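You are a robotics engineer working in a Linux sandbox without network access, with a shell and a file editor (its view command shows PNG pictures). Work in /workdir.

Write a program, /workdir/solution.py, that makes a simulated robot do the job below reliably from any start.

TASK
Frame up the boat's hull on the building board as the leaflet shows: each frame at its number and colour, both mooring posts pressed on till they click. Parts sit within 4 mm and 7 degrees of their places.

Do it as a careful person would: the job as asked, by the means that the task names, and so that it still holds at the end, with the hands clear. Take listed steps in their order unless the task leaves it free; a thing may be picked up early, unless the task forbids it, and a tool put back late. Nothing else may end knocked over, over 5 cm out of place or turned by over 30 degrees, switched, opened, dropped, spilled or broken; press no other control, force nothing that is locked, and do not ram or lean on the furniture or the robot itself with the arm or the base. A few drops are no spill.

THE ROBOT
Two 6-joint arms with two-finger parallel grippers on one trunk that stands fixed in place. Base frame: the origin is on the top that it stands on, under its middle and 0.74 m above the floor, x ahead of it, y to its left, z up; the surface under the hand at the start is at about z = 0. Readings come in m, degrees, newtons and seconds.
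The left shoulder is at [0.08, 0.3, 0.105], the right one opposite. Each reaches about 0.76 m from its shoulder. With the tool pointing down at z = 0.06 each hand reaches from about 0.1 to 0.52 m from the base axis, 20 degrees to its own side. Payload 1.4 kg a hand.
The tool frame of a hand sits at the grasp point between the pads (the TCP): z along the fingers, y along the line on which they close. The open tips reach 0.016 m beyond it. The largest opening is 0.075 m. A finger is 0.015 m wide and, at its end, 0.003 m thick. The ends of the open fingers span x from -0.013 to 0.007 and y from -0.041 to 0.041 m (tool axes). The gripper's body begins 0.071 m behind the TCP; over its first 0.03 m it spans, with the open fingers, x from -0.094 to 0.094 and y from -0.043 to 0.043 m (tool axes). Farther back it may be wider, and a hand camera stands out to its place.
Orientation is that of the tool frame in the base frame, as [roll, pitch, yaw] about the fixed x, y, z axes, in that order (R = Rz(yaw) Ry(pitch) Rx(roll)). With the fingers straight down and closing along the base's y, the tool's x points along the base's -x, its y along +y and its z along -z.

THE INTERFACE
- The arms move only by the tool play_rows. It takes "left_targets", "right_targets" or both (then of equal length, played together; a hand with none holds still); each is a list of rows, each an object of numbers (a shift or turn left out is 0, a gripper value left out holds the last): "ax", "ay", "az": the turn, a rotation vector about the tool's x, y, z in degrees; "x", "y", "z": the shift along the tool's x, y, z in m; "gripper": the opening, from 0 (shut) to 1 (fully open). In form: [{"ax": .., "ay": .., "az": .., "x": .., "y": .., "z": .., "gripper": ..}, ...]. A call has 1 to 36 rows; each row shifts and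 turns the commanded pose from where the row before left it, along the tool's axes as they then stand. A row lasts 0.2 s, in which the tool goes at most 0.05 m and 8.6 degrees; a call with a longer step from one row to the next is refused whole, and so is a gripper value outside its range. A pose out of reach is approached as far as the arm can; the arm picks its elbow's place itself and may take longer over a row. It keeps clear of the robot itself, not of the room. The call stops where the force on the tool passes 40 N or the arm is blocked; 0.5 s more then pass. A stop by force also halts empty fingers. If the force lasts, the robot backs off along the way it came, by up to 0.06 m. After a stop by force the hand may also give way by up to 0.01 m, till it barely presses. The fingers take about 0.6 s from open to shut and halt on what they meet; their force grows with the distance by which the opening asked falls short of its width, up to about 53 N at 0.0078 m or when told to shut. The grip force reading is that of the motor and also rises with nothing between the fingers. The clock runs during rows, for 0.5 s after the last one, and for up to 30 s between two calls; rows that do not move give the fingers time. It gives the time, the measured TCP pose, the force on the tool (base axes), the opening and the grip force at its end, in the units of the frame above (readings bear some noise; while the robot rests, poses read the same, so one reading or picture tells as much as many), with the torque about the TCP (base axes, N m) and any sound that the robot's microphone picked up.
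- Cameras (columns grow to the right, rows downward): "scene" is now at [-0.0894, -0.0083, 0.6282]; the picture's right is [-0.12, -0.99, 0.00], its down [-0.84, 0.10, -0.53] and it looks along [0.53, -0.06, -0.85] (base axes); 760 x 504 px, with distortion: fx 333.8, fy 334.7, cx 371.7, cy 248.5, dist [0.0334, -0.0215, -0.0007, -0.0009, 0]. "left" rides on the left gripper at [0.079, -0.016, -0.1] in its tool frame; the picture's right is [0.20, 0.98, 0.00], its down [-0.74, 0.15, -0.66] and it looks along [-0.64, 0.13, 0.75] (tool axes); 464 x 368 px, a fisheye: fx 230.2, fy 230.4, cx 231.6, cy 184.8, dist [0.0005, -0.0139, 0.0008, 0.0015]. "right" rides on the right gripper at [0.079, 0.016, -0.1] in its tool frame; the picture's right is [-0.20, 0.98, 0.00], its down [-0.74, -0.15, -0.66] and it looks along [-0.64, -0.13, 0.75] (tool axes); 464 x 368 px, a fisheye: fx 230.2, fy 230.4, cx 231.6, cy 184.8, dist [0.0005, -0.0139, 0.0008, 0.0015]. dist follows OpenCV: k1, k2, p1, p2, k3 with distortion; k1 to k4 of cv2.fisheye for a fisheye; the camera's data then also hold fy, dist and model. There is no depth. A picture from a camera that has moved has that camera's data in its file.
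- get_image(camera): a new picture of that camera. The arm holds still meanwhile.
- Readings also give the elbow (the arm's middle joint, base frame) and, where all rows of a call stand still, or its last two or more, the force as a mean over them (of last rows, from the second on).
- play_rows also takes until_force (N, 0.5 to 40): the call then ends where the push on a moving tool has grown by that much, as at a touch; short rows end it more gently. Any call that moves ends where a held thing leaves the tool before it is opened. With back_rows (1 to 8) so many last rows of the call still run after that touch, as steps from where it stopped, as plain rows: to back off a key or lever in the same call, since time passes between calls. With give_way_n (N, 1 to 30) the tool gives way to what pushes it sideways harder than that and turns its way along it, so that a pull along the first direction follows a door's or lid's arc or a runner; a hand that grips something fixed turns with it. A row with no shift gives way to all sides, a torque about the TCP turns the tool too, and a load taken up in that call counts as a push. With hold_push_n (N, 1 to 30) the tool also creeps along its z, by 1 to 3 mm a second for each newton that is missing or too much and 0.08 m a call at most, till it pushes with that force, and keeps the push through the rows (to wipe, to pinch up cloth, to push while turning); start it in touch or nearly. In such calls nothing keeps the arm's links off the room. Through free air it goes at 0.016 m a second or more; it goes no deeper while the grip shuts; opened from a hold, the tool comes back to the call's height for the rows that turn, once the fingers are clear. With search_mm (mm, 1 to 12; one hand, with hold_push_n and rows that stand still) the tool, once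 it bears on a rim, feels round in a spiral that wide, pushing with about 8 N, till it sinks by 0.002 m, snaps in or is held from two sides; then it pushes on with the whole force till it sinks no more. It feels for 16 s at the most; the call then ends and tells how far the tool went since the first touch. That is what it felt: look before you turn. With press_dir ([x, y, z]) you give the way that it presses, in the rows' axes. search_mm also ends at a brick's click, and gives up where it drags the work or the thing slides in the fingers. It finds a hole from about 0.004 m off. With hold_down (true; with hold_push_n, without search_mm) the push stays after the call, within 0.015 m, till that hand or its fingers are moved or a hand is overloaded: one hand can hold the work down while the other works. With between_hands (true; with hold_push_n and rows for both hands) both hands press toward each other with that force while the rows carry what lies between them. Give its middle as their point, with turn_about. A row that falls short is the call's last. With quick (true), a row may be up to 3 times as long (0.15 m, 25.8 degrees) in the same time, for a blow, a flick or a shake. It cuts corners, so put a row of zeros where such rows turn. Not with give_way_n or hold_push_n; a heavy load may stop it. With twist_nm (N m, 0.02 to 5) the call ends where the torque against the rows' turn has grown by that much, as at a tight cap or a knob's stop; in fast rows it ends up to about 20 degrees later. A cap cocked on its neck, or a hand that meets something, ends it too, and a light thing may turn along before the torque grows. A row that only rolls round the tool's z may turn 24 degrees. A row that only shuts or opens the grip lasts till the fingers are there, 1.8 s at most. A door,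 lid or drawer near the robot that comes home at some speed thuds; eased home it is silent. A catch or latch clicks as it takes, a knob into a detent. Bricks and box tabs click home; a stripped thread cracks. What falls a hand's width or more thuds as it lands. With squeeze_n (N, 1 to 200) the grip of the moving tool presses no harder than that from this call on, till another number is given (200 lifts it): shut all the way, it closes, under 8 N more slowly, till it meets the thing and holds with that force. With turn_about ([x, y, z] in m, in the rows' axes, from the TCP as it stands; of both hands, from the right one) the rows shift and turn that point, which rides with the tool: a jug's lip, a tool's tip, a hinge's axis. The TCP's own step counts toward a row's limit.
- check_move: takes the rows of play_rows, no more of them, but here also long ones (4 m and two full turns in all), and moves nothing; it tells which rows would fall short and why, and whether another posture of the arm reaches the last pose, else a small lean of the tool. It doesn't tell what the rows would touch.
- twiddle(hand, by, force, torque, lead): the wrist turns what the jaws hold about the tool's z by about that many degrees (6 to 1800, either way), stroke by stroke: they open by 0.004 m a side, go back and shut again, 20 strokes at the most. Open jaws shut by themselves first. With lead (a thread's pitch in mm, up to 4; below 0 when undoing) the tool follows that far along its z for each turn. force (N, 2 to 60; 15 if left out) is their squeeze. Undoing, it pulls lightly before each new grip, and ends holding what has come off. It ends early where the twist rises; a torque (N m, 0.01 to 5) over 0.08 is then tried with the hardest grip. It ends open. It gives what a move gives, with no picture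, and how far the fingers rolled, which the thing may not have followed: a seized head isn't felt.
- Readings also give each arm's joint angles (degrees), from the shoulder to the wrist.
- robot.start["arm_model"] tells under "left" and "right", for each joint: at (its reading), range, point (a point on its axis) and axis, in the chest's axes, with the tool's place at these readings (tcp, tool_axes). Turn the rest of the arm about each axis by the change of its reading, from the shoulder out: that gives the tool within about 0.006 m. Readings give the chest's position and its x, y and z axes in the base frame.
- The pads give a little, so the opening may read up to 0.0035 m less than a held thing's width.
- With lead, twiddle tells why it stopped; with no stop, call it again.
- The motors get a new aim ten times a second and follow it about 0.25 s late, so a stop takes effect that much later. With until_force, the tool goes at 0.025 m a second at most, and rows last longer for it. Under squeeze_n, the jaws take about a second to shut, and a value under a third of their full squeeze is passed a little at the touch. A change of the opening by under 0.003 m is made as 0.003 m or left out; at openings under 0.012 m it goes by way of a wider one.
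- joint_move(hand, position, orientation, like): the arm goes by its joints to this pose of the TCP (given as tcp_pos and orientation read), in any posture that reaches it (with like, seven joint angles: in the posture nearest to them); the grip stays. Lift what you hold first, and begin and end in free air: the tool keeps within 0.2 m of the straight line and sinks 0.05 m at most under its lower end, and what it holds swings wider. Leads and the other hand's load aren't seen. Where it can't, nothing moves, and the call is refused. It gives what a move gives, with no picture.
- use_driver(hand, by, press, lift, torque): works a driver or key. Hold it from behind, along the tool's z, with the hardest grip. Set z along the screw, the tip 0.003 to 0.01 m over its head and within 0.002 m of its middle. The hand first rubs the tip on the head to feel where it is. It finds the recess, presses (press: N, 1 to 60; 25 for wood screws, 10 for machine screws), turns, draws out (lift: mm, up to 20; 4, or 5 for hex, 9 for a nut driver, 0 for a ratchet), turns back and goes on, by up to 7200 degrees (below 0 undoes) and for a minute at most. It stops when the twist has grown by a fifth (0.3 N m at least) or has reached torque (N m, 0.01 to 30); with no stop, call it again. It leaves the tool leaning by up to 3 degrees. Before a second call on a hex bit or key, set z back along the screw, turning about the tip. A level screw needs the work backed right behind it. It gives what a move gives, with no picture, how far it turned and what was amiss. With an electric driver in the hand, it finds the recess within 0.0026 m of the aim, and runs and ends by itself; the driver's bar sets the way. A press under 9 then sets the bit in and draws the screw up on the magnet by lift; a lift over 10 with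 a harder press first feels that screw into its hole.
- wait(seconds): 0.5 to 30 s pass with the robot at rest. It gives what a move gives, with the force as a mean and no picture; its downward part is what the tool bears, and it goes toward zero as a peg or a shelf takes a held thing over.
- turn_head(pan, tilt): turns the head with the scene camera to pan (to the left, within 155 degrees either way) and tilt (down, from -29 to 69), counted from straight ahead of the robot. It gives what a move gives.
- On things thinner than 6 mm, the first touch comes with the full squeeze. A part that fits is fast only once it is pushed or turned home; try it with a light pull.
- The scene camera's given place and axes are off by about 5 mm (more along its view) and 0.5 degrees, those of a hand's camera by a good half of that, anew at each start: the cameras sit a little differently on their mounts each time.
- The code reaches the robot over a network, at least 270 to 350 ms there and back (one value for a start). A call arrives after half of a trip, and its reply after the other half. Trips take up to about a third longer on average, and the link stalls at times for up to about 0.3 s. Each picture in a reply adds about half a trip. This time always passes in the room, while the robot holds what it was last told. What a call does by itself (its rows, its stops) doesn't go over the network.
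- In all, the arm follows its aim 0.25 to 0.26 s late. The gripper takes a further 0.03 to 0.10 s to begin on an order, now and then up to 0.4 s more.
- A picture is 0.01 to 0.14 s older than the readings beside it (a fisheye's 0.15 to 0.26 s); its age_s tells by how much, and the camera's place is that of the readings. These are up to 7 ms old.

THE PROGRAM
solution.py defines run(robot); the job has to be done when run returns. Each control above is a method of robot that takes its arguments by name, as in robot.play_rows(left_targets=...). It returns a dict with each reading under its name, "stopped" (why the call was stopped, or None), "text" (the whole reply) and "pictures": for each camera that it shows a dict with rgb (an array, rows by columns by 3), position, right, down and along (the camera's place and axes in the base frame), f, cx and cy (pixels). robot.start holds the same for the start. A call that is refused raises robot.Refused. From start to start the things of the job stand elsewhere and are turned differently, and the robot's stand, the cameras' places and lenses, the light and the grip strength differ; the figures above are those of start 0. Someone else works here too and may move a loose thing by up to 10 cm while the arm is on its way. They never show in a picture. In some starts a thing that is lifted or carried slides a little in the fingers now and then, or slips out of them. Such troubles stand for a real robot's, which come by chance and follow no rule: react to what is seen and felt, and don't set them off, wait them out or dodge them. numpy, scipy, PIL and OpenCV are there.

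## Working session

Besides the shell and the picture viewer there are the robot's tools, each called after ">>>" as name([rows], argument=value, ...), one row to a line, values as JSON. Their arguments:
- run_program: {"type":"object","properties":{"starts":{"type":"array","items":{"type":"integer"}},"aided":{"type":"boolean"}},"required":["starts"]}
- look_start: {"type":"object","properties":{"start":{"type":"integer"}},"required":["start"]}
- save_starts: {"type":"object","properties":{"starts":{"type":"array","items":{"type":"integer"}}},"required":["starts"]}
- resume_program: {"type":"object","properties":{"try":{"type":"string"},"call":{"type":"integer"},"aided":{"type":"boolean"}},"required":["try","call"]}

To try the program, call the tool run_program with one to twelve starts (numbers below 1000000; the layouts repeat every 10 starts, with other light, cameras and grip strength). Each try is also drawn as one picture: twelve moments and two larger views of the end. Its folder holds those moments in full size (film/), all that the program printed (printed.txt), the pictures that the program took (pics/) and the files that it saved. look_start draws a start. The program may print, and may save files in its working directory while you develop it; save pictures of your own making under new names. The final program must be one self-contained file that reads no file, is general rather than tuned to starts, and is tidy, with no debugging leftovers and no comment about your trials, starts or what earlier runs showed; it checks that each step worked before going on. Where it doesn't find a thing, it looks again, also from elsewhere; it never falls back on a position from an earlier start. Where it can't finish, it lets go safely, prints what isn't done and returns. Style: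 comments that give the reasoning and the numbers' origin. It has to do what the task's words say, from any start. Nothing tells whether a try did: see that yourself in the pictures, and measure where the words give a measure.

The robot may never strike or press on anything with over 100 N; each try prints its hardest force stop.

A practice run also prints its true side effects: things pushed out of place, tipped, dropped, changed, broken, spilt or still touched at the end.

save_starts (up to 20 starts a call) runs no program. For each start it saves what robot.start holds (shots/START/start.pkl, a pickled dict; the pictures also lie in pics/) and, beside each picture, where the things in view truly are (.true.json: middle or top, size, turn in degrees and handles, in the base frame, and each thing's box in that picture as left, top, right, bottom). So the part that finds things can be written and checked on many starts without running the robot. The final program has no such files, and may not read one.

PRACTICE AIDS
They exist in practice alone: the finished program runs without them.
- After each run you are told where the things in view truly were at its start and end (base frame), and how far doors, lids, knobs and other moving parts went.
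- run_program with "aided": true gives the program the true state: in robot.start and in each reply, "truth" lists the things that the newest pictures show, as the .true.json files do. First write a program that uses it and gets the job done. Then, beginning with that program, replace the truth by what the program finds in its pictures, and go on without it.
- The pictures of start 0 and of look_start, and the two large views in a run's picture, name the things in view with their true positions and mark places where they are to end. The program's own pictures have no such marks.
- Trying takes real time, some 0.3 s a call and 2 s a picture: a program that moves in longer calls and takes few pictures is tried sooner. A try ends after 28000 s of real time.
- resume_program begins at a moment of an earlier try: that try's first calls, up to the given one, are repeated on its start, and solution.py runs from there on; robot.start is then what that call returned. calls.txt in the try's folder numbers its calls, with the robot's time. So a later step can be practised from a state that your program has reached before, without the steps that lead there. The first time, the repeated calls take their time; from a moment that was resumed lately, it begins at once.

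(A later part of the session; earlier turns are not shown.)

View /workdir/tmp/a.png

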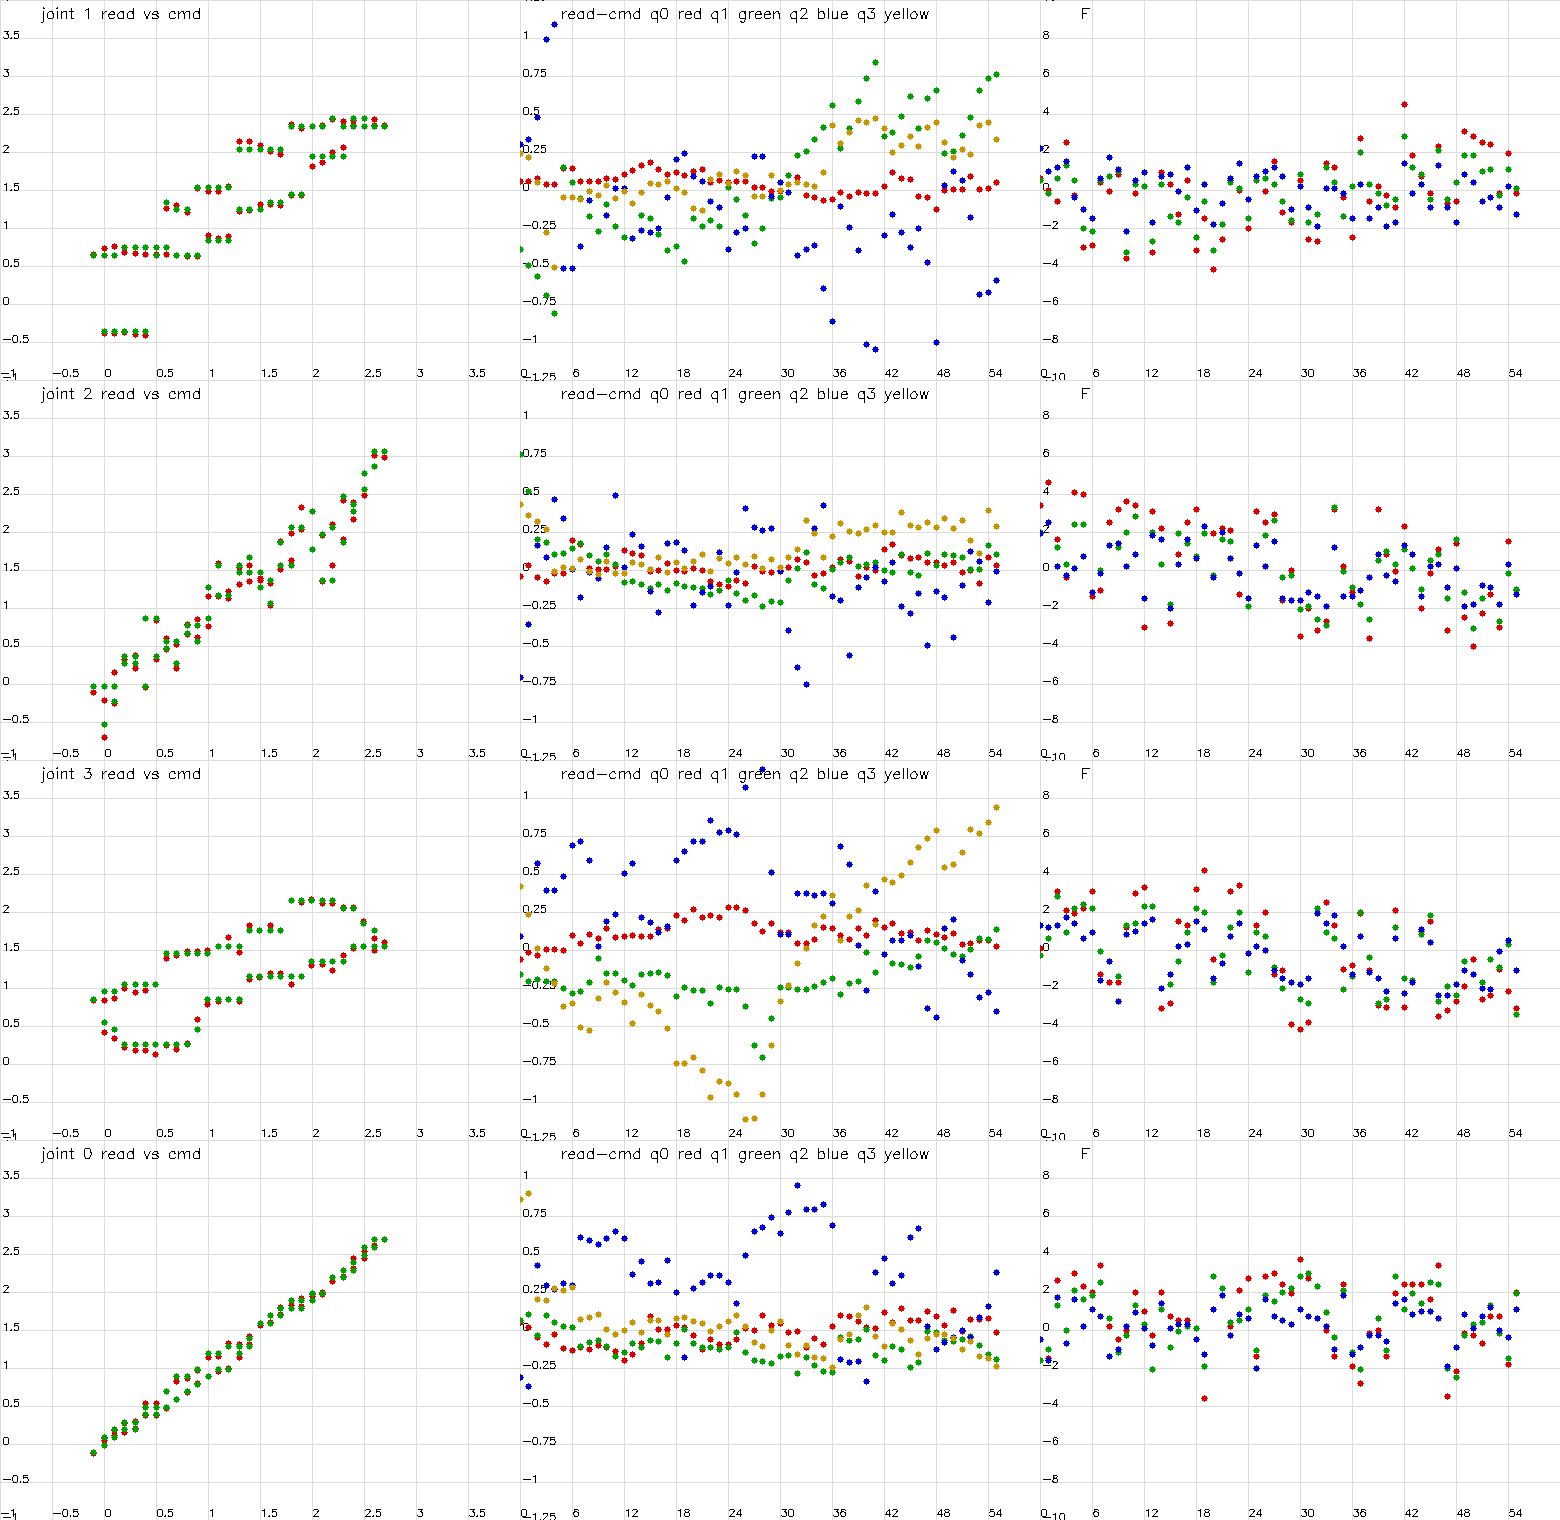

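```bash
cd /workdir && ls -la src dev runs && cat src/a_base.py src/b_shape.py
```

```text
dev:
total 160
drwxr-xr-x 2 agent agent 4096 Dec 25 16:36 .
drwxr-xr-x 9 agent agent 4096 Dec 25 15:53 ..
-rw-r--r-- 1 agent agent  686 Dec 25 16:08 a14.py
-rw-r--r-- 1 agent agent  474 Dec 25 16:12 a4.py
-rw-r--r-- 1 agent agent 1821 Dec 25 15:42 cam.py
-rw-r--r-- 1 agent agent 4957 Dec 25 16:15 dv.py
-rw-r--r-- 1 agent agent 1217 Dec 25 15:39 e1.py
-rw-r--r-- 1 agent agent 2233 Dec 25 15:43 e2.py
-rw-r--r-- 1 agent agent 2522 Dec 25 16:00 e3.py
-rw-r--r-- 1 agent agent 1799 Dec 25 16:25 e4.py
-rw-r--r-- 1 agent agent 1772 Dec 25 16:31 e5.py
-rw-r--r-- 1 agent agent 1264 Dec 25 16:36 e6.py
-rw-r--r-- 1 agent agent 1096 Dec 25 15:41 k0.py
-rw-r--r-- 1 agent agent 2450 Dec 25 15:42 kin.py
-rw-r--r-- 1 agent agent 1200 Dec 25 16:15 lay.py
-rw-r--r-- 1 agent agent 1626 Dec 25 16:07 m_arm.py
-rw-r--r-- 1 agent agent 1862 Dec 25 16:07 m_arm2.py
-rw-r--r-- 1 agent agent 1174 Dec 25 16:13 m_bed.py
-rw-r--r-- 1 agent agent 1630 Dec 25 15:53 m_board.py
-rw-r--r-- 1 agent agent 1709 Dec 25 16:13 m_deck.py
-rw-r--r-- 1 agent agent 1337 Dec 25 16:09 m_fing.py
-rw-r--r-- 1 agent agent 1968 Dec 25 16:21 m_fing2.py
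-rw-r--r-- 1 agent agent 1809 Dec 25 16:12 m_frame.py
-rw-r--r-- 1 agent agent 2866 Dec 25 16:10 m_keel.py
-rw-r--r-- 1 agent agent  593 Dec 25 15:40 mont.py
-rw-r--r-- 1 agent agent  720 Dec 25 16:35 plot.py
-rw-r--r-- 1 agent agent  550 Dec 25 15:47 show.py
-rw-r--r-- 1 agent agent  669 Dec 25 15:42 t1.py
-rw-r--r-- 1 agent agent  425 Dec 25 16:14 t10.py
-rw-r--r-- 1 agent agent  940 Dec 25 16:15 t11.py
-rw-r--r-- 1 agent agent  581 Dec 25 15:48 t2.py
-rw-r--r-- 1 agent agent  703 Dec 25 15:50 t3.py
-rw-r--r-- 1 agent agent  703 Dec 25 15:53 t4.py
-rw-r--r-- 1 agent agent  522 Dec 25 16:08 t5.py
-rw-r--r-- 1 agent agent  419 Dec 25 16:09 t6.py
-rw-r--r-- 1 agent agent  274 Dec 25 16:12 t7.py
-rw-r--r-- 1 agent agent  582 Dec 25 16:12 t8.py
-rw-r--r-- 1 agent agent  476 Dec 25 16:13 t9.py
-rw-r--r-- 1 agent agent 3244 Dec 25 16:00 xlib.py

runs:
total 52
drwxr-xr-x 13 agent agent 4096 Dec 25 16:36 .
drwxr-xr-x  9 agent agent 4096 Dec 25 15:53 ..
drwxr-xr-x  3 agent agent 4096 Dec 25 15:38 002_start8
drwxr-xr-x  4 agent agent 4096 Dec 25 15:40 003_start4
drwxr-xr-x  4 agent agent 4096 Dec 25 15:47 004_start4
drwxr-xr-x  4 agent agent 4096 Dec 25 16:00 005_start14
drwxr-xr-x  4 agent agent 4096 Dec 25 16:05 006_start14
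drwxr-xr-x  4 agent agent 4096 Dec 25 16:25 007_start14
drwxr-xr-x  4 agent agent 4096 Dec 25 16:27 008_start14
drwxr-xr-x  4 agent agent 4096 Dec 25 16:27 008_start23
drwxr-xr-x  4 agent agent 4096 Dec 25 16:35 009_start14
drwxr-xr-x  4 agent agent 4096 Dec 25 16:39 010_start14
drwxr-xr-x  4 agent agent 4096 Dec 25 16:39 010_start23

src:
total 44
drwxr-xr-x 2 agent agent  4096 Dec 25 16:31 .
drwxr-xr-x 9 agent agent  4096 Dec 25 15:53 ..
-rw-r--r-- 1 agent agent  1526 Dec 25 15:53 a_base.py
-rw-r--r-- 1 agent agent  4733 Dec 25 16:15 b_shape.py
-rw-r--r-- 1 agent agent 14741 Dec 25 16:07 c_vision.py
-rw-r--r-- 1 agent agent  4090 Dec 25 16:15 d_parts.py
-rw-r--r-- 1 agent agent  2621 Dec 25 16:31 e_kin.py
import cv2
import numpy as np
from scipy.spatial.transform import Rotation

# ---------------------------------------------------------------- poses
# Lengths are in mm and angles in degrees, except at the robot's interface.
# A pose is a 4 x 4 matrix; a "step" is (x, y, z, turn about x, y, z).

DEG = np.pi / 180
UP = np.array([0.0, 0.0, 1.0])


def turn(vector):
    """Rotation matrix of a rotation vector."""
    return cv2.Rodrigues(np.asarray(vector, float) * DEG)[0]


def turn_of(matrix):
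    """Rotation vector of a rotation matrix."""
    return Rotation.from_matrix(matrix[:3, :3]).as_rotvec(degrees=True)


def pose(x=0.0, y=0.0, z=0.0, ax=0.0, ay=0.0, az=0.0):
    result = np.eye(4)
    result[:3, :3] = turn([ax, ay, az])
    result[:3, 3] = x, y, z
    return result


def step_of(matrix):
    return np.concatenate([matrix[:3, 3], turn_of(matrix)])


def inv(matrix):
    result = np.eye(4)
    result[:3, :3] = matrix[:3, :3].T
    result[:3, 3] = -matrix[:3, :3].T @ matrix[:3, 3]
    return result


def apply(matrix, points):
    return np.asarray(points, float) @ matrix[:3, :3].T + matrix[:3, 3]


def shifted(matrix, offset):
    """The same pose, moved along the outer frame's axes."""
    result = matrix.copy()
    result[:3, 3] += offset
    return result


def yaw_of(matrix):
    return np.arctan2(matrix[1, 0], matrix[0, 0]) / DEG


def unit(vectors):
    return vectors / (np.linalg.norm(vectors, axis=-1, keepdims=True) + 1e-12)


def norm(vector):
    return float(np.linalg.norm(vector))


# ---------------------------------------------------------------- shapes

# Typical colours in the pictures.  Only their ratios are used.
PAINTS = dict(table=(88, 108, 76), white=(205, 198, 190), wood=(140, 100, 58), deck=(205, 175, 120),
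              cedar=(135, 70, 42), char=(70, 40, 20), brass=(150, 110, 35), hand=(38, 32, 32), lead=(75, 68, 68),
              copper=(140, 70, 25), navy=(40, 70, 135), red=(175, 28, 25), yellow=(215, 185, 35),
              green=(50, 125, 45), blue=(35, 75, 165), pink=(215, 135, 165), orange=(215, 115, 30),
              purple=(100, 40, 140), black=(35, 30, 32))
PAINT_INDEX = {name: index for index, name in enumerate(PAINTS)}
PAINT_LOG = np.log(np.array(list(PAINTS.values())) + 10.0)


def slab(start, way, low, high):
    """Distances at which rays enter and leave a box."""
    one, other = (low - start) / way, (high - start) / way
    return np.minimum(one, other).max(1), np.maximum(one, other).min(1)


class Solid:
    """An outline drawn out from `low` to `high` along one axis (0, 1, 2 for x, y, z)."""

    def __init__(self, outline, axis, low, high, paint):
        self.outline, self.axis, self.paint = np.array(outline, float), axis, PAINT_INDEX[paint]
        self.plane = [k for k in range(3) if k != axis]
        self.sides = np.roll(self.outline, -1, 0) - self.outline
        self.low, self.high = self.lift(self.outline.min(0), low), self.lift(self.outline.max(0), high)
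        self.is_box = len(self.outline) == 4 and not self.sides.prod(1).any()

    def lift(self, flat, level):
        return np.insert(np.asarray(flat, float), self.axis, level, -1)

    def hit(self, start, way):
        near, far = slab(start, way, self.low, self.high)
        result = np.where((near < far) & (near > 0), near, np.inf)
        some = np.nonzero(np.isfinite(result))[0]
        if self.is_box or not len(some):
            return result
        flat, corner = way[some][:, self.plane], self.outline - start[self.plane]
        cross = flat[:, :1] * self.sides[:, 1] - flat[:, 1:] * self.sides[:, 0] + 1e-15
        at = (corner[:, 0] * self.sides[:, 1] - corner[:, 1] * self.sides[:, 0]) / cross
        part = (corner[:, 0] * flat[:, 1:] - corner[:, 1] * flat[:, :1]) / cross
        ahead = (part >= 0) & (part < 1) & (at > near[some, None] - 1e-6)
        wall = np.where(ahead & (at < far[some, None]), at, np.inf).min(1)
        result[some] = np.where(ahead.sum(1) % 2 == 1, near[some], wall)
        return result

    def edges(self):
        """Each edge's ends, the normals of its two faces, and whether it is a real corner."""
        area = (self.outline[:, 0] * self.sides[:, 1] - self.outline[:, 1] * self.sides[:, 0]).sum()
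        walls = self.lift(unit(self.sides[:, ::-1] * [1, -1]) * np.sign(area), 0)
        lid, low, high = np.eye(3)[self.axis], self.low[self.axis], self.high[self.axis]
        for k, (corner, side) in enumerate(zip(self.outline, self.sides)):
            yield self.lift(corner, low), self.lift(corner + side, low), (walls[k], -lid), True
            yield self.lift(corner, high), self.lift(corner + side, high), (walls[k], lid), True
            yield self.lift(corner, low), self.lift(corner, high), (walls[k], walls[k - 1]), walls[k] @ walls[k - 1] < 0.8


class Shape:
    """Solids, with points every millimetre or so along their edges."""

    def __init__(self, solids):
        self.solids = solids
        self.low = np.min([solid.low for solid in solids], 0)
        self.high = np.max([solid.high for solid in solids], 0)
        rows = []
        for index, solid in enumerate(solids):
            for one, other, faces, sharp in solid.edges():
                length = norm(other - one)
                count = int(length / 1.2)
                rows += [(one + (other - one) * (k + 0.5) / count, (other - one) / length, length / count,
                          faces, sharp, index) for k in range(count)]
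        self.points, self.along, self.pitch, self.faces, self.sharp, self.solid = map(np.array, zip(*rows))

    def bounds(self, start, way):
        return slab(start, way, self.low, self.high)


def box(xs, ys, zs, paint):
    (x0, x1), (y0, y1) = sorted(xs), sorted(ys)
    return Solid([(x0, y0), (x1, y0), (x1, y1), (x0, y1)], 2, min(zs), max(zs), paint)


def rod(x, radius, low, high, paint):
    angles = np.arange(16) * np.pi / 8
    return Solid(np.stack([x + radius * np.cos(angles), radius * np.sin(angles)], 1), 2, low, high, paint)


def mirrored(half, axis):
    """A whole outline from its half, mirrored in the given coordinate."""
    flip = np.array([-1, 1] if axis == 0 else [1, -1])
    return list(half) + [tuple(flip * point) for point in np.array(half, float)[::-1] if point[axis]]
```

```bash
cd /workdir && cat src/c_vision.py src/d_parts.py src/e_kin.py
```

```text
# ---------------------------------------------------------------- seeing
# Every thing is a small 3D model.  Its pose is found by laying the model's edges
# on the picture's edges, which is good to a fraction of a pixel.

class Node:
    """A frame whose pose (in its parent, or the room) is known to within `sigma`."""

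    def __init__(self, local, sigma=None, parent=None, shape=None, name=""):
        self.parent, self.shape, self.name = parent, shape, name
        self.expect(local, sigma)

    def expect(self, local, sigma=None):
        self.local, self.prior = local.copy(), local.copy()
        if sigma is not None:
            self.sigma = np.array(sigma, float)

    def world(self):
        return self.local if self.parent is None else self.parent.world() @ self.local

    def chain(self):
        return [self] + ([] if self.parent is None else self.parent.chain())


class View:
    """A picture with its lens, taken from the frame `node` (x right, y down, z along)."""

    def __init__(self, picture, node):
        self.node = node
        self.rgb = np.asarray(picture["rgb"], np.float32)
        self.focal = np.array([picture["f"], picture.get("fy", picture["f"])], float)
        self.centre = np.array([picture["cx"], picture["cy"]], float)
        self.dist = np.array(picture.get("dist", np.zeros(5)), float)
        self.fisheye = picture.get("model") == "fisheye"
        self.smooth = cv2.GaussianBlur(self.rgb, (0, 0), 0.6)
        self.size = np.array(self.rgb.shape[1::-1])

    def lens(self, points):
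        """Pixels of points given in the camera's frame."""
        k = self.dist
        if self.fisheye:
            radius = np.hypot(points[..., 0], points[..., 1]) + 1e-9
            angle = np.arctan2(radius, points[..., 2])
            s = np.minimum(angle, 1.6) ** 2
            scale = angle * (1 + s * (k[0] + s * (k[1] + s * (k[2] + s * k[3])))) / radius
            return points[..., :2] * scale[..., None] * self.focal + self.centre
        depth = np.maximum(points[..., 2], 1e-3)
        x, y = points[..., 0] / depth, points[..., 1] / depth
        s = np.minimum(x * x + y * y, 2.5)
        scale = 1 + s * (k[0] + s * (k[1] + s * k[4]))
        flat = np.stack([x * scale + 2 * k[2] * x * y + k[3] * (s + 2 * x * x),
                         y * scale + 2 * k[3] * x * y + k[2] * (s + 2 * y * y)], -1)
        return flat * self.focal + self.centre

    def project(self, points):
        return self.lens(apply(inv(self.node.world()), points))

    def rays(self, pixels):
        """Unit directions in the room of the given pixels (the lens undone by iteration)."""
        wanted = (np.asarray(pixels, float) - self.centre) / self.focal
        flat = wanted.copy()
        for _ in range(5):
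            radius = np.linalg.norm(flat, axis=-1, keepdims=True) + 1e-9
            angle = radius if self.fisheye else np.arctan(radius)
            local = np.concatenate([flat * np.sin(angle) / radius, np.cos(angle)], -1)
            flat += wanted - (self.lens(local) - self.centre) / self.focal
        return local @ self.node.world()[:3, :3].T

    def on_level(self, pixels, height):
        rays, eye = self.rays(pixels), self.node.world()[:3, 3]
        return eye + rays * ((height - eye[2]) / np.minimum(rays[..., 2:], -1e-3))

    def inside(self, pixels, rim=4):
        good = ((pixels > rim) & (pixels < self.size - 1 - rim)).all(-1)
        if self.fisheye:  # the image circle ends at 60 degrees
            good &= np.linalg.norm((pixels - self.centre) / self.focal, axis=-1) < 1.04 - rim / 230
        return good

    def sample(self, pixels, image=None):
        grid = pixels.astype(np.float32)
        return cv2.remap(self.smooth if image is None else image, grid[..., 0], grid[..., 1],
                         cv2.INTER_CUBIC, borderMode=cv2.BORDER_REPLICATE)


def cast(eye, rays, bodies):
    """What each ray meets first: its distance, the paint and the solid's identity."""
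    depth = np.where(rays[:, 2] < 0, (eye[2] + 0.5) / np.maximum(-rays[:, 2], 1e-6), 1e6)
    paint = np.full(len(rays), PAINT_INDEX["table"])
    owner = np.zeros(len(rays), np.int64)
    for body in bodies:
        back = inv(body.world())
        start, way = apply(back, eye), rays @ back[:3, :3].T
        way = np.where(np.abs(way) < 1e-9, 1e-9, way)
        near, far = body.shape.bounds(start, way)
        some = np.nonzero((near < far) & (far > 0) & (near < depth))[0]
        if not len(some):
            continue
        for index, solid in enumerate(body.shape.solids):
            hit = solid.hit(start, way[some])
            first = hit < depth[some]
            depth[some[first]] = hit[first]
            paint[some[first]] = solid.paint
            owner[some[first]] = id(body) + index
    return depth, paint, owner


def colour_match(one, other, paint_one, paint_other):
    """How well (0 to 1) the colours on an edge's two sides suit the paints expected there.

    Ratios of colours do not depend on the camera's cast, and hue ratios not on shade."""
    seen = np.log(one + 10) - np.log(other + 10)
    wanted = (PAINT_LOG[paint_one] - PAINT_LOG[paint_other])[:, None]
    seen_light, wanted_light = seen.mean(-1), wanted.mean(-1)
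    seen_hue, wanted_hue = seen - seen_light[..., None], wanted - wanted_light[..., None]
    size = np.linalg.norm(wanted_hue, axis=-1)
    shade = np.abs(seen_light - wanted_light)  # shaded faces also look warmer
    hue_error = np.linalg.norm(seen_hue - wanted_hue, axis=-1) / (0.12 + 0.5 * size + 0.15 * shade)
    light_error = shade / np.where(size > 0, 0.65 + 0.1 * np.abs(wanted_light), 1.0)
    return np.exp(-0.5 * (hue_error ** 2 + light_error ** 2))


class Edges:
    """The model edges that one view should show, and the picture's edges near each."""

    def __init__(self, view, targets, bodies, reach, spacing=3.0):
        self.view, self.targets = view, targets
        eye = view.node.world()[:3, 3]
        columns = [self.outline(index, body, eye, spacing) for index, body in enumerate(targets)]
        which, local, place, pixel, normal, owner, outer = map(np.concatenate, zip(*columns))
        distance = np.linalg.norm(place - eye, axis=1)
        keep = np.nonzero(cast(eye, unit(place - eye), bodies)[0] > distance - 0.2)[0]
        beside = [cast(eye, view.rays(pixel[keep] + side * 1.8 * normal[keep]), bodies) for side in (1, -1)]
        own = [hit[2] == owner[keep] for hit in beside]
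        # An edge counts where its solid shows beside it and nothing nearer crowds it.
        crowded = [~mine & (hit[0] < distance[keep] - 12) for mine, hit in zip(own, beside)]
        good = np.where(outer[keep], own[0] != own[1], own[0] & own[1]) & ~crowded[0] & ~crowded[1]
        keep = keep[good]
        self.which, self.local = which[keep], local[keep]
        self.pixel, self.normal = pixel[keep], normal[keep]
        self.paints = [hit[1][good] for hit in beside]
        self.search(reach)

    def outline(self, index, body, eye, spacing):
        shape, frame, view = body.shape, body.world(), self.view
        sight = apply(inv(frame), eye) - shape.points
        front = (shape.faces * sight[:, None]).sum(-1) > 0
        outer = front[:, 0] != front[:, 1]
        some = np.nonzero(outer | (front[:, 0] & shape.sharp))[0]
        place = apply(frame, shape.points[some])
        pixel = view.project(place)
        along = view.project(apply(frame, shape.points[some] + shape.along[some] * 0.1)) - pixel
        # Thin the points out to about one for every few pixels of edge.
        covered = np.cumsum(np.minimum(np.linalg.norm(along, axis=1) * 10 * shape.pitch[some] / spacing, 1))
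        good = view.inside(pixel) & (np.diff(np.floor(covered), prepend=0) > 0)
        some, along = some[good], unit(along[good])
        probe = place[good] + shape.faces[some].sum(1) @ frame[:3, :3].T * 0.03
        return (np.full(len(some), index), shape.points[some], probe, pixel[good],
                along[:, ::-1] * [1, -1], id(body) + shape.solid[some], outer[some])

    def search(self, reach):
        """Rate every edge that the picture has within `reach` pixels across each model edge."""
        self.offsets = np.arange(-reach - 2, reach + 2.01, 0.5)
        self.place = self.quality = np.zeros((len(self.pixel), 1))
        if not len(self.pixel):
            return
        line = self.pixel[:, None] + self.offsets[:, None] * self.normal[:, None]
        along = self.normal[:, None, ::-1] * [1, -1]
        colour = np.maximum(sum(self.view.sample(line + k * along) for k in (-1, 0, 1)) / 3, 0)
        slope = np.linalg.norm(colour[:, 2:] - colour[:, :-2], axis=-1)
        before, middle, after = slope[:, 2:-4], slope[:, 3:-3], slope[:, 4:-2]
        peak = (middle >= before) & (middle > after) & self.view.inside(line[:, 4:-4], 3)
        fine = 0.25 * (after - before) / np.maximum(2 * middle - before - after, 1e-6)
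        match = colour_match(colour[:, 8:], colour[:, :-8], *self.paints)
        contrast = middle / (np.linalg.norm(colour[:, 4:-4], axis=-1) * 0.05 + 3)
        quality = peak * match * contrast ** 2 / (1 + contrast ** 2)
        quality[self.paints[0] == self.paints[1]] *= 0.6  # grain and shade look like such edges
        best = np.argsort(-quality, axis=1)[:, :2 + int(reach) // 2]
        self.place = np.take_along_axis(self.offsets[4:-4] + np.clip(fine, -0.3, 0.3), best, 1)
        self.quality = np.take_along_axis(quality, best, 1)

    def linearise(self, free):
        """How far each model edge has moved across itself, and its slope by each free step."""
        place = np.zeros_like(self.local)
        for index, body in enumerate(self.targets):
            place[self.which == index] = apply(body.world(), self.local[self.which == index])
        pixel = self.view.project(place)
        slope = np.stack([((self.view.project(place + 0.01 * axis) - pixel) * self.normal).sum(1) * 100
                          for axis in np.eye(3)], 1)
        jacobian = np.zeros((len(place), 6 * len(free)))
        for k, node in enumerate(free):
            sign = np.array([node in body.chain() for body in self.targets], float)
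            sign = sign[self.which] - (node in self.view.node.chain())
            frame = node.world()
            twist = np.cross(place - frame[:3, 3], slope) * DEG
            jacobian[:, 6 * k:6 * k + 6] = np.hstack([slope @ frame[:3, :3], twist @ frame[:3, :3]]) * sign[:, None]
        return ((pixel - self.pixel) * self.normal).sum(1), jacobian

    def agreement(self, moved, width):
        return self.quality * np.exp(-0.5 * ((self.place - moved[..., None]) / width) ** 2)


EDGE_NOISE = 1.2  # px; more than a single point's scatter, since neighbours err alike


def settle(sets, free, widths):
    """Gauss-Newton steps with each point drawn to the edges near it; returns the information."""
    stiffness = np.concatenate([1 / node.sigma ** 2 for node in free])
    for width in widths:
        information = np.diag(stiffness)
        pull = -stiffness * np.concatenate([step_of(inv(node.prior) @ node.local) for node in free])
        for edges in sets:
            moved, jacobian = edges.linearise(free)
            share = edges.agreement(moved, width)
            share *= edges.quality.clip(0, 0.5) * 2 / (share.sum(1, keepdims=True) + 0.08)
            scaled = jacobian / max(EDGE_NOISE, width) ** 2
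            information += scaled.T @ (jacobian * share.sum(1)[:, None])
            pull += scaled.T @ (share * (edges.place - moved[:, None])).sum(1)
        for node, step in zip(free, np.linalg.solve(information, pull).reshape(-1, 6)):
            node.local = node.local @ pose(*step)
    return information


def merit(sets, free, width=1.0):
    """The edges' agreement with the picture, less the price of leaving the expected poses."""
    total = sum(edges.agreement(edges.linearise([])[0], width).max(1).sum() for edges in sets)
    return total - sum(((step_of(inv(node.prior) @ node.local) / node.sigma) ** 2).sum() for node in free)


def fit(views, targets, bodies, free, reach=8, tries=3):
    """Move the `free` nodes till the `targets` lie on the pictures; `bodies` may hide them."""
    sets = [Edges(view, targets, bodies, reach, 4.0) for view in views]
    if tries:
        # Draw poses from the uncertainty and start from the best, lest a wrong edge catch the model.
        sigma = np.concatenate([node.sigma for node in free])
        draws = np.random.default_rng(0).normal(size=(1200, len(sigma))) * np.linspace(0, 1.5, 1200)[:, None]
        score = -0.5 * (draws ** 2).sum(1)
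        for edges in sets:
            table = np.stack([edges.agreement(np.full(len(edges.pixel), at), 1 + reach / 8).max(1)
                              for at in edges.offsets], 1)
            column = (edges.linearise(free)[1] @ (draws * sigma).T - edges.offsets[0]) * 2 + 0.5
            score += np.take_along_axis(table, column.astype(int).clip(0, table.shape[1] - 1), 1).sum(0)
        start, results = [node.local for node in free], []
        for index in [0, *np.argsort(-score)[:tries]]:
            for node, local, step in zip(free, start, (draws[index] * sigma).reshape(-1, 6)):
                node.local = local @ pose(*step)
            settle(sets, free, [1 + reach / 5, 1 + reach / 8, 2, 1.5, 1.2])
            results.append((merit(sets, free), [node.local for node in free]))
        for node, local in zip(free, max(results, key=lambda result: result[0])[1]):
            node.local = local
    else:
        settle(sets, free, [2.5, 2, 1.5])
    for near, widths in ((5, [2, 1.5, 1.2]), (3, [1.2, 0.9, 0.8, 0.8])):
        sets = [Edges(view, targets, bodies, near) for view in views]
        information = settle(sets, free, widths)
    return Fit(sets, free, information)


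class Fit:
    """The outcome of a fit: how well each target is borne out, and how sure each pose is."""

    def __init__(self, sets, free, information):
        self.sets, self.free = sets, free
        self.covariance = np.linalg.inv(information)
        self.which = np.concatenate([edges.which for edges in sets])
        self.agreed = np.concatenate([edges.agreement(edges.linearise([])[0], 1.0).max(1) for edges in sets])
        self.telling = np.concatenate([edges.paints[0] != edges.paints[1] for edges in sets])

    def support(self, *bodies):
        """Share of the bodies' edges between two paints that the picture shows, and their number."""
        mine = np.isin(self.which, [self.sets[0].targets.index(body) for body in bodies]) & self.telling
        return float((self.agreed[mine] > 0.15).sum() / max(mine.sum(), 1)), int(mine.sum())

    def spread(self, node):
        k = 6 * self.free.index(node)
        return self.covariance[k:k + 6, k:k + 6]


# ---------------------------------------------------------------- the kit
# All sizes were measured by fitting these outlines to close pictures of the parts.
# In the boat's frame x points to the bow, y away from the robot and z up.

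COLOURS = ["red", "yellow", "green", "blue", "pink", "orange", "purple", "black"]  # frames 1 to 8
BEAMS = [78, 94, 106, 114, 110, 100, 86, 66]
STATIONS = np.arange(-140.0, 141.0, 40.0)
BOARD_TOP, KEEL_TOP, SHEER, PEG_X, NOTCH_Y = 16.0, 40.0, 66.0, 168.0, 24.0
RACK_PITCH = 46.0


def board_shape():
    solids = [box((-220, 220), (-60, 60), (0, BOARD_TOP), "white"),
              box((-203.7, -190.7), (-15, 15), (BOARD_TOP, 58), "wood"),
              box((181, 195.6), (-15, 15), (BOARD_TOP, 25), "red")]
    for x, colour in zip(STATIONS, COLOURS):
        solids += [box((x - 8, x + 8), (-40.8, -28.7), (15, BOARD_TOP + 0.1), colour),
                   box((x - 8, x + 8), (-60.1, -59), (2.5, 13.5), colour)]
    return Shape(solids + [box(xs, (side * 3.7, side * 16.8), (BOARD_TOP, 38), "wood")
                           for xs in ((-176, -156), (148, 168)) for side in (1, -1)])


def keel_shape():
    def tab(x):
        return [(x - 9, SHEER), (x - 9, 70), (x + 9, 70), (x + 9, SHEER)]

    outline = [(-190, 0), (-190, SHEER), *tab(-PEG_X), (-152, SHEER), (-152, KEEL_TOP)]
    for x in STATIONS:
        outline += [(x - 3.45, KEEL_TOP), (x - 2.3, 37), (x - 2.3, 20), (x + 2.3, 20), (x + 2.3, 37), (x + 3.45, KEEL_TOP)]
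    outline += [(152, KEEL_TOP), (152, SHEER), *tab(PEG_X), (207, SHEER), (203, 48.5), (194.2, 28), (180, 10), (180, 0)]
    return Shape([Solid(outline, 1, -3, 3, "wood")] + [rod(x, 2.75, 70, 81, "wood") for x in (-PEG_X, PEG_X)])


def stand_shape():
    solids = [box((-130, 130), (-90, 19.5), (0, 8), "wood")]
    for end in (1, -1):
        solids.append(box((end * 115, end * 127.6), (-89.9, -23), (8, 18), "wood"))
        solids += [box((end * 112, end * 127.6), (side * 3.7, side * 13.4), (8, 21.6), "wood") for side in (1, -1)]
    return Shape(solids)


def frame_shape(index):
    """A frame lies across the boat, so its outline is in y and z."""
    flare = [(0.55, 0), (0.78, 8), (0.87, 17), (0.953, 29), (0.988, 44), (1, 60)]
    half = [(3.3, 14), (3.3, 0)] + [(share * BEAMS[index] / 2, z) for share, z in flare]
    if 0 < index < 7:
        half += [(NOTCH_Y + 4.9, 60), (NOTCH_Y + 4.9, 50), (NOTCH_Y - 4.9, 50), (NOTCH_Y - 4.9, 60)]
    return Shape([Solid(mirrored(half, 0), 0, -2, 2, "wood"), box((-2.1, 2.1), (-11, 11), (47, 60.1), COLOURS[index])])


def rack_shape():
    """The origin is under the first slot; the others follow along x."""
    rails = [box((k * RACK_PITCH + side * 2.5, k * RACK_PITCH + side * 8.3), (-30, 30), (10, 20.5), "wood")
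             for k in range(4) for side in (1, -1)]
    return Shape([box((-16, 154), (-45, 45), (0, 10), "wood")] + rails)


def bed_shape(paint):
    height = 24 if paint == "lead" else 26
    solids = [Solid(mirrored([(3.5, 10), (3.5, 0), (18, 0), (18, height)], 0), 0, -16.5, 16.5, paint)]
    if paint == "copper":
        solids += [box((-16.5, 16.5), (side * 11.3, side * 18), (height, 32), paint) for side in (1, -1)]
    if paint == "navy":
        solids += [box((side * 12, side * 16.5), (-18, 18), (height, 31), paint) for side in (1, -1)]
    return Shape(solids)


def deck_shape(end):
    """The foredeck (end 1) or afterdeck (-1), with the origin under its slot."""
    half = ([(-72.5, 45), (-42, 39), (-15, 30.5), (12, 19.7), (30, 10.6), (43, 1.6)] if end > 0 else
            [(72.5, 49), (30, 41.3), (6, 36.3), (-12, 29), (-22, 19.7), (-26, 10.4)])
    return Shape([Solid(mirrored(half, 1), 2, 0, 3.9, "char"), Solid(mirrored(half, 1), 2, 3.9, 4, "deck"),
                  box((-end * 31, -end * 58.6), (-13, 13), (4, 16), "cedar"),
                  box((-9.2, 9.2), (-3.3, 3.3), (3.5, 4.05), "lead")])


def stringer_shape():
    return Shape([box((-137, 137), (-4, 4), (0, 10), "cedar")])


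def post_shape():
    return Shape([rod(0, 7.4, 0, 13, "brass"), rod(0, 5.5, 13, 18, "brass"), rod(0, 8.4, 18.5, 21, "brass")])


# ---------------------------------------------------------------- the arms' geometry
# Link sizes are from robot.start["arm_model"].  The joints are pan, shoulder, elbow
# (0 when straight), wrist pitch, wrist side and roll.  All of this works on stacks of poses.

UPPER_ARM, FOREARM, WRIST = 264.0, 252.24, 74.0
SHOULDER, GRASP_POINT = np.array([20.0, 0.0, 105.0]), np.array([44.0, 0.0, 166.3])
JOINT_LOW = np.array([-148, -88, 10, -74, -88, -118.0])
JOINT_HIGH = np.array([148, 118, 161, 101.7, 88, 118.0])
DOWN = pose(ay=180)


def spin(axis, angles):
    angles = np.asarray(angles, float) * DEG
    i, j = (axis + 1) % 3, (axis + 2) % 3
    result = np.tile(np.eye(4), angles.shape + (1, 1))
    result[..., i, i] = result[..., j, j] = np.cos(angles)
    result[..., j, i], result[..., i, j] = np.sin(angles), -np.sin(angles)
    return result


def pointing(heading, pitch):
    """The tool's turn with the camera opposite `heading`, and the fingers `pitch` ahead of down."""
    return spin(2, heading) @ spin(1, -np.asarray(pitch, float)) @ DOWN


def links(joints):
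    """Frames of the shoulder, elbow, wrist, wrist's side joint and tool, seen from the arm's foot."""
    q = np.moveaxis(np.asarray(joints, float), -1, 0)
    shoulder = spin(2, q[0]) @ pose(*SHOULDER) @ spin(1, q[1])
    elbow = shoulder @ pose(z=UPPER_ARM) @ spin(1, q[2])
    wrist = elbow @ pose(z=FOREARM) @ spin(1, q[3])
    side = wrist @ pose(z=WRIST) @ DOWN @ spin(0, q[4])
    return shoulder, elbow, wrist, side, side @ spin(2, q[5]) @ DOWN @ pose(*GRASP_POINT)


def solve(tools):
    """Joints for tool poses seen from the arm's foot; the elbow is straight where they are too far."""
    centre = tools[..., :3, 3] - tools[..., :3, :3] @ GRASP_POINT
    pan = np.arctan2(centre[..., 1], centre[..., 0]) / DEG
    rest = spin(2, -pan) @ tools @ DOWN
    lean = np.arctan2(rest[..., 0, 2], rest[..., 2, 2]) + np.pi
    out = np.hypot(centre[..., 0], centre[..., 1]) - SHOULDER[0] - WRIST * np.sin(lean)
    up = centre[..., 2] - SHOULDER[2] - WRIST * np.cos(lean)
    elbow = np.arccos(np.clip((out ** 2 + up ** 2 - UPPER_ARM ** 2 - FOREARM ** 2) / (2 * UPPER_ARM * FOREARM), -1, 1))
    shoulder = np.arctan2(out, up) - np.arctan2(FOREARM * np.sin(elbow), UPPER_ARM + FOREARM * np.cos(elbow))
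    return np.stack([pan * DEG, shoulder, elbow, lean - shoulder - elbow, np.arcsin(np.clip(-rest[..., 1, 2], -1, 1)),
                     np.arctan2(rest[..., 1, 0], rest[..., 1, 1])], -1) / DEG


def leeway(joints):
    """Degrees to the nearest joint limit."""
    return np.minimum(joints - JOINT_LOW, JOINT_HIGH - joints).min(-1)
```

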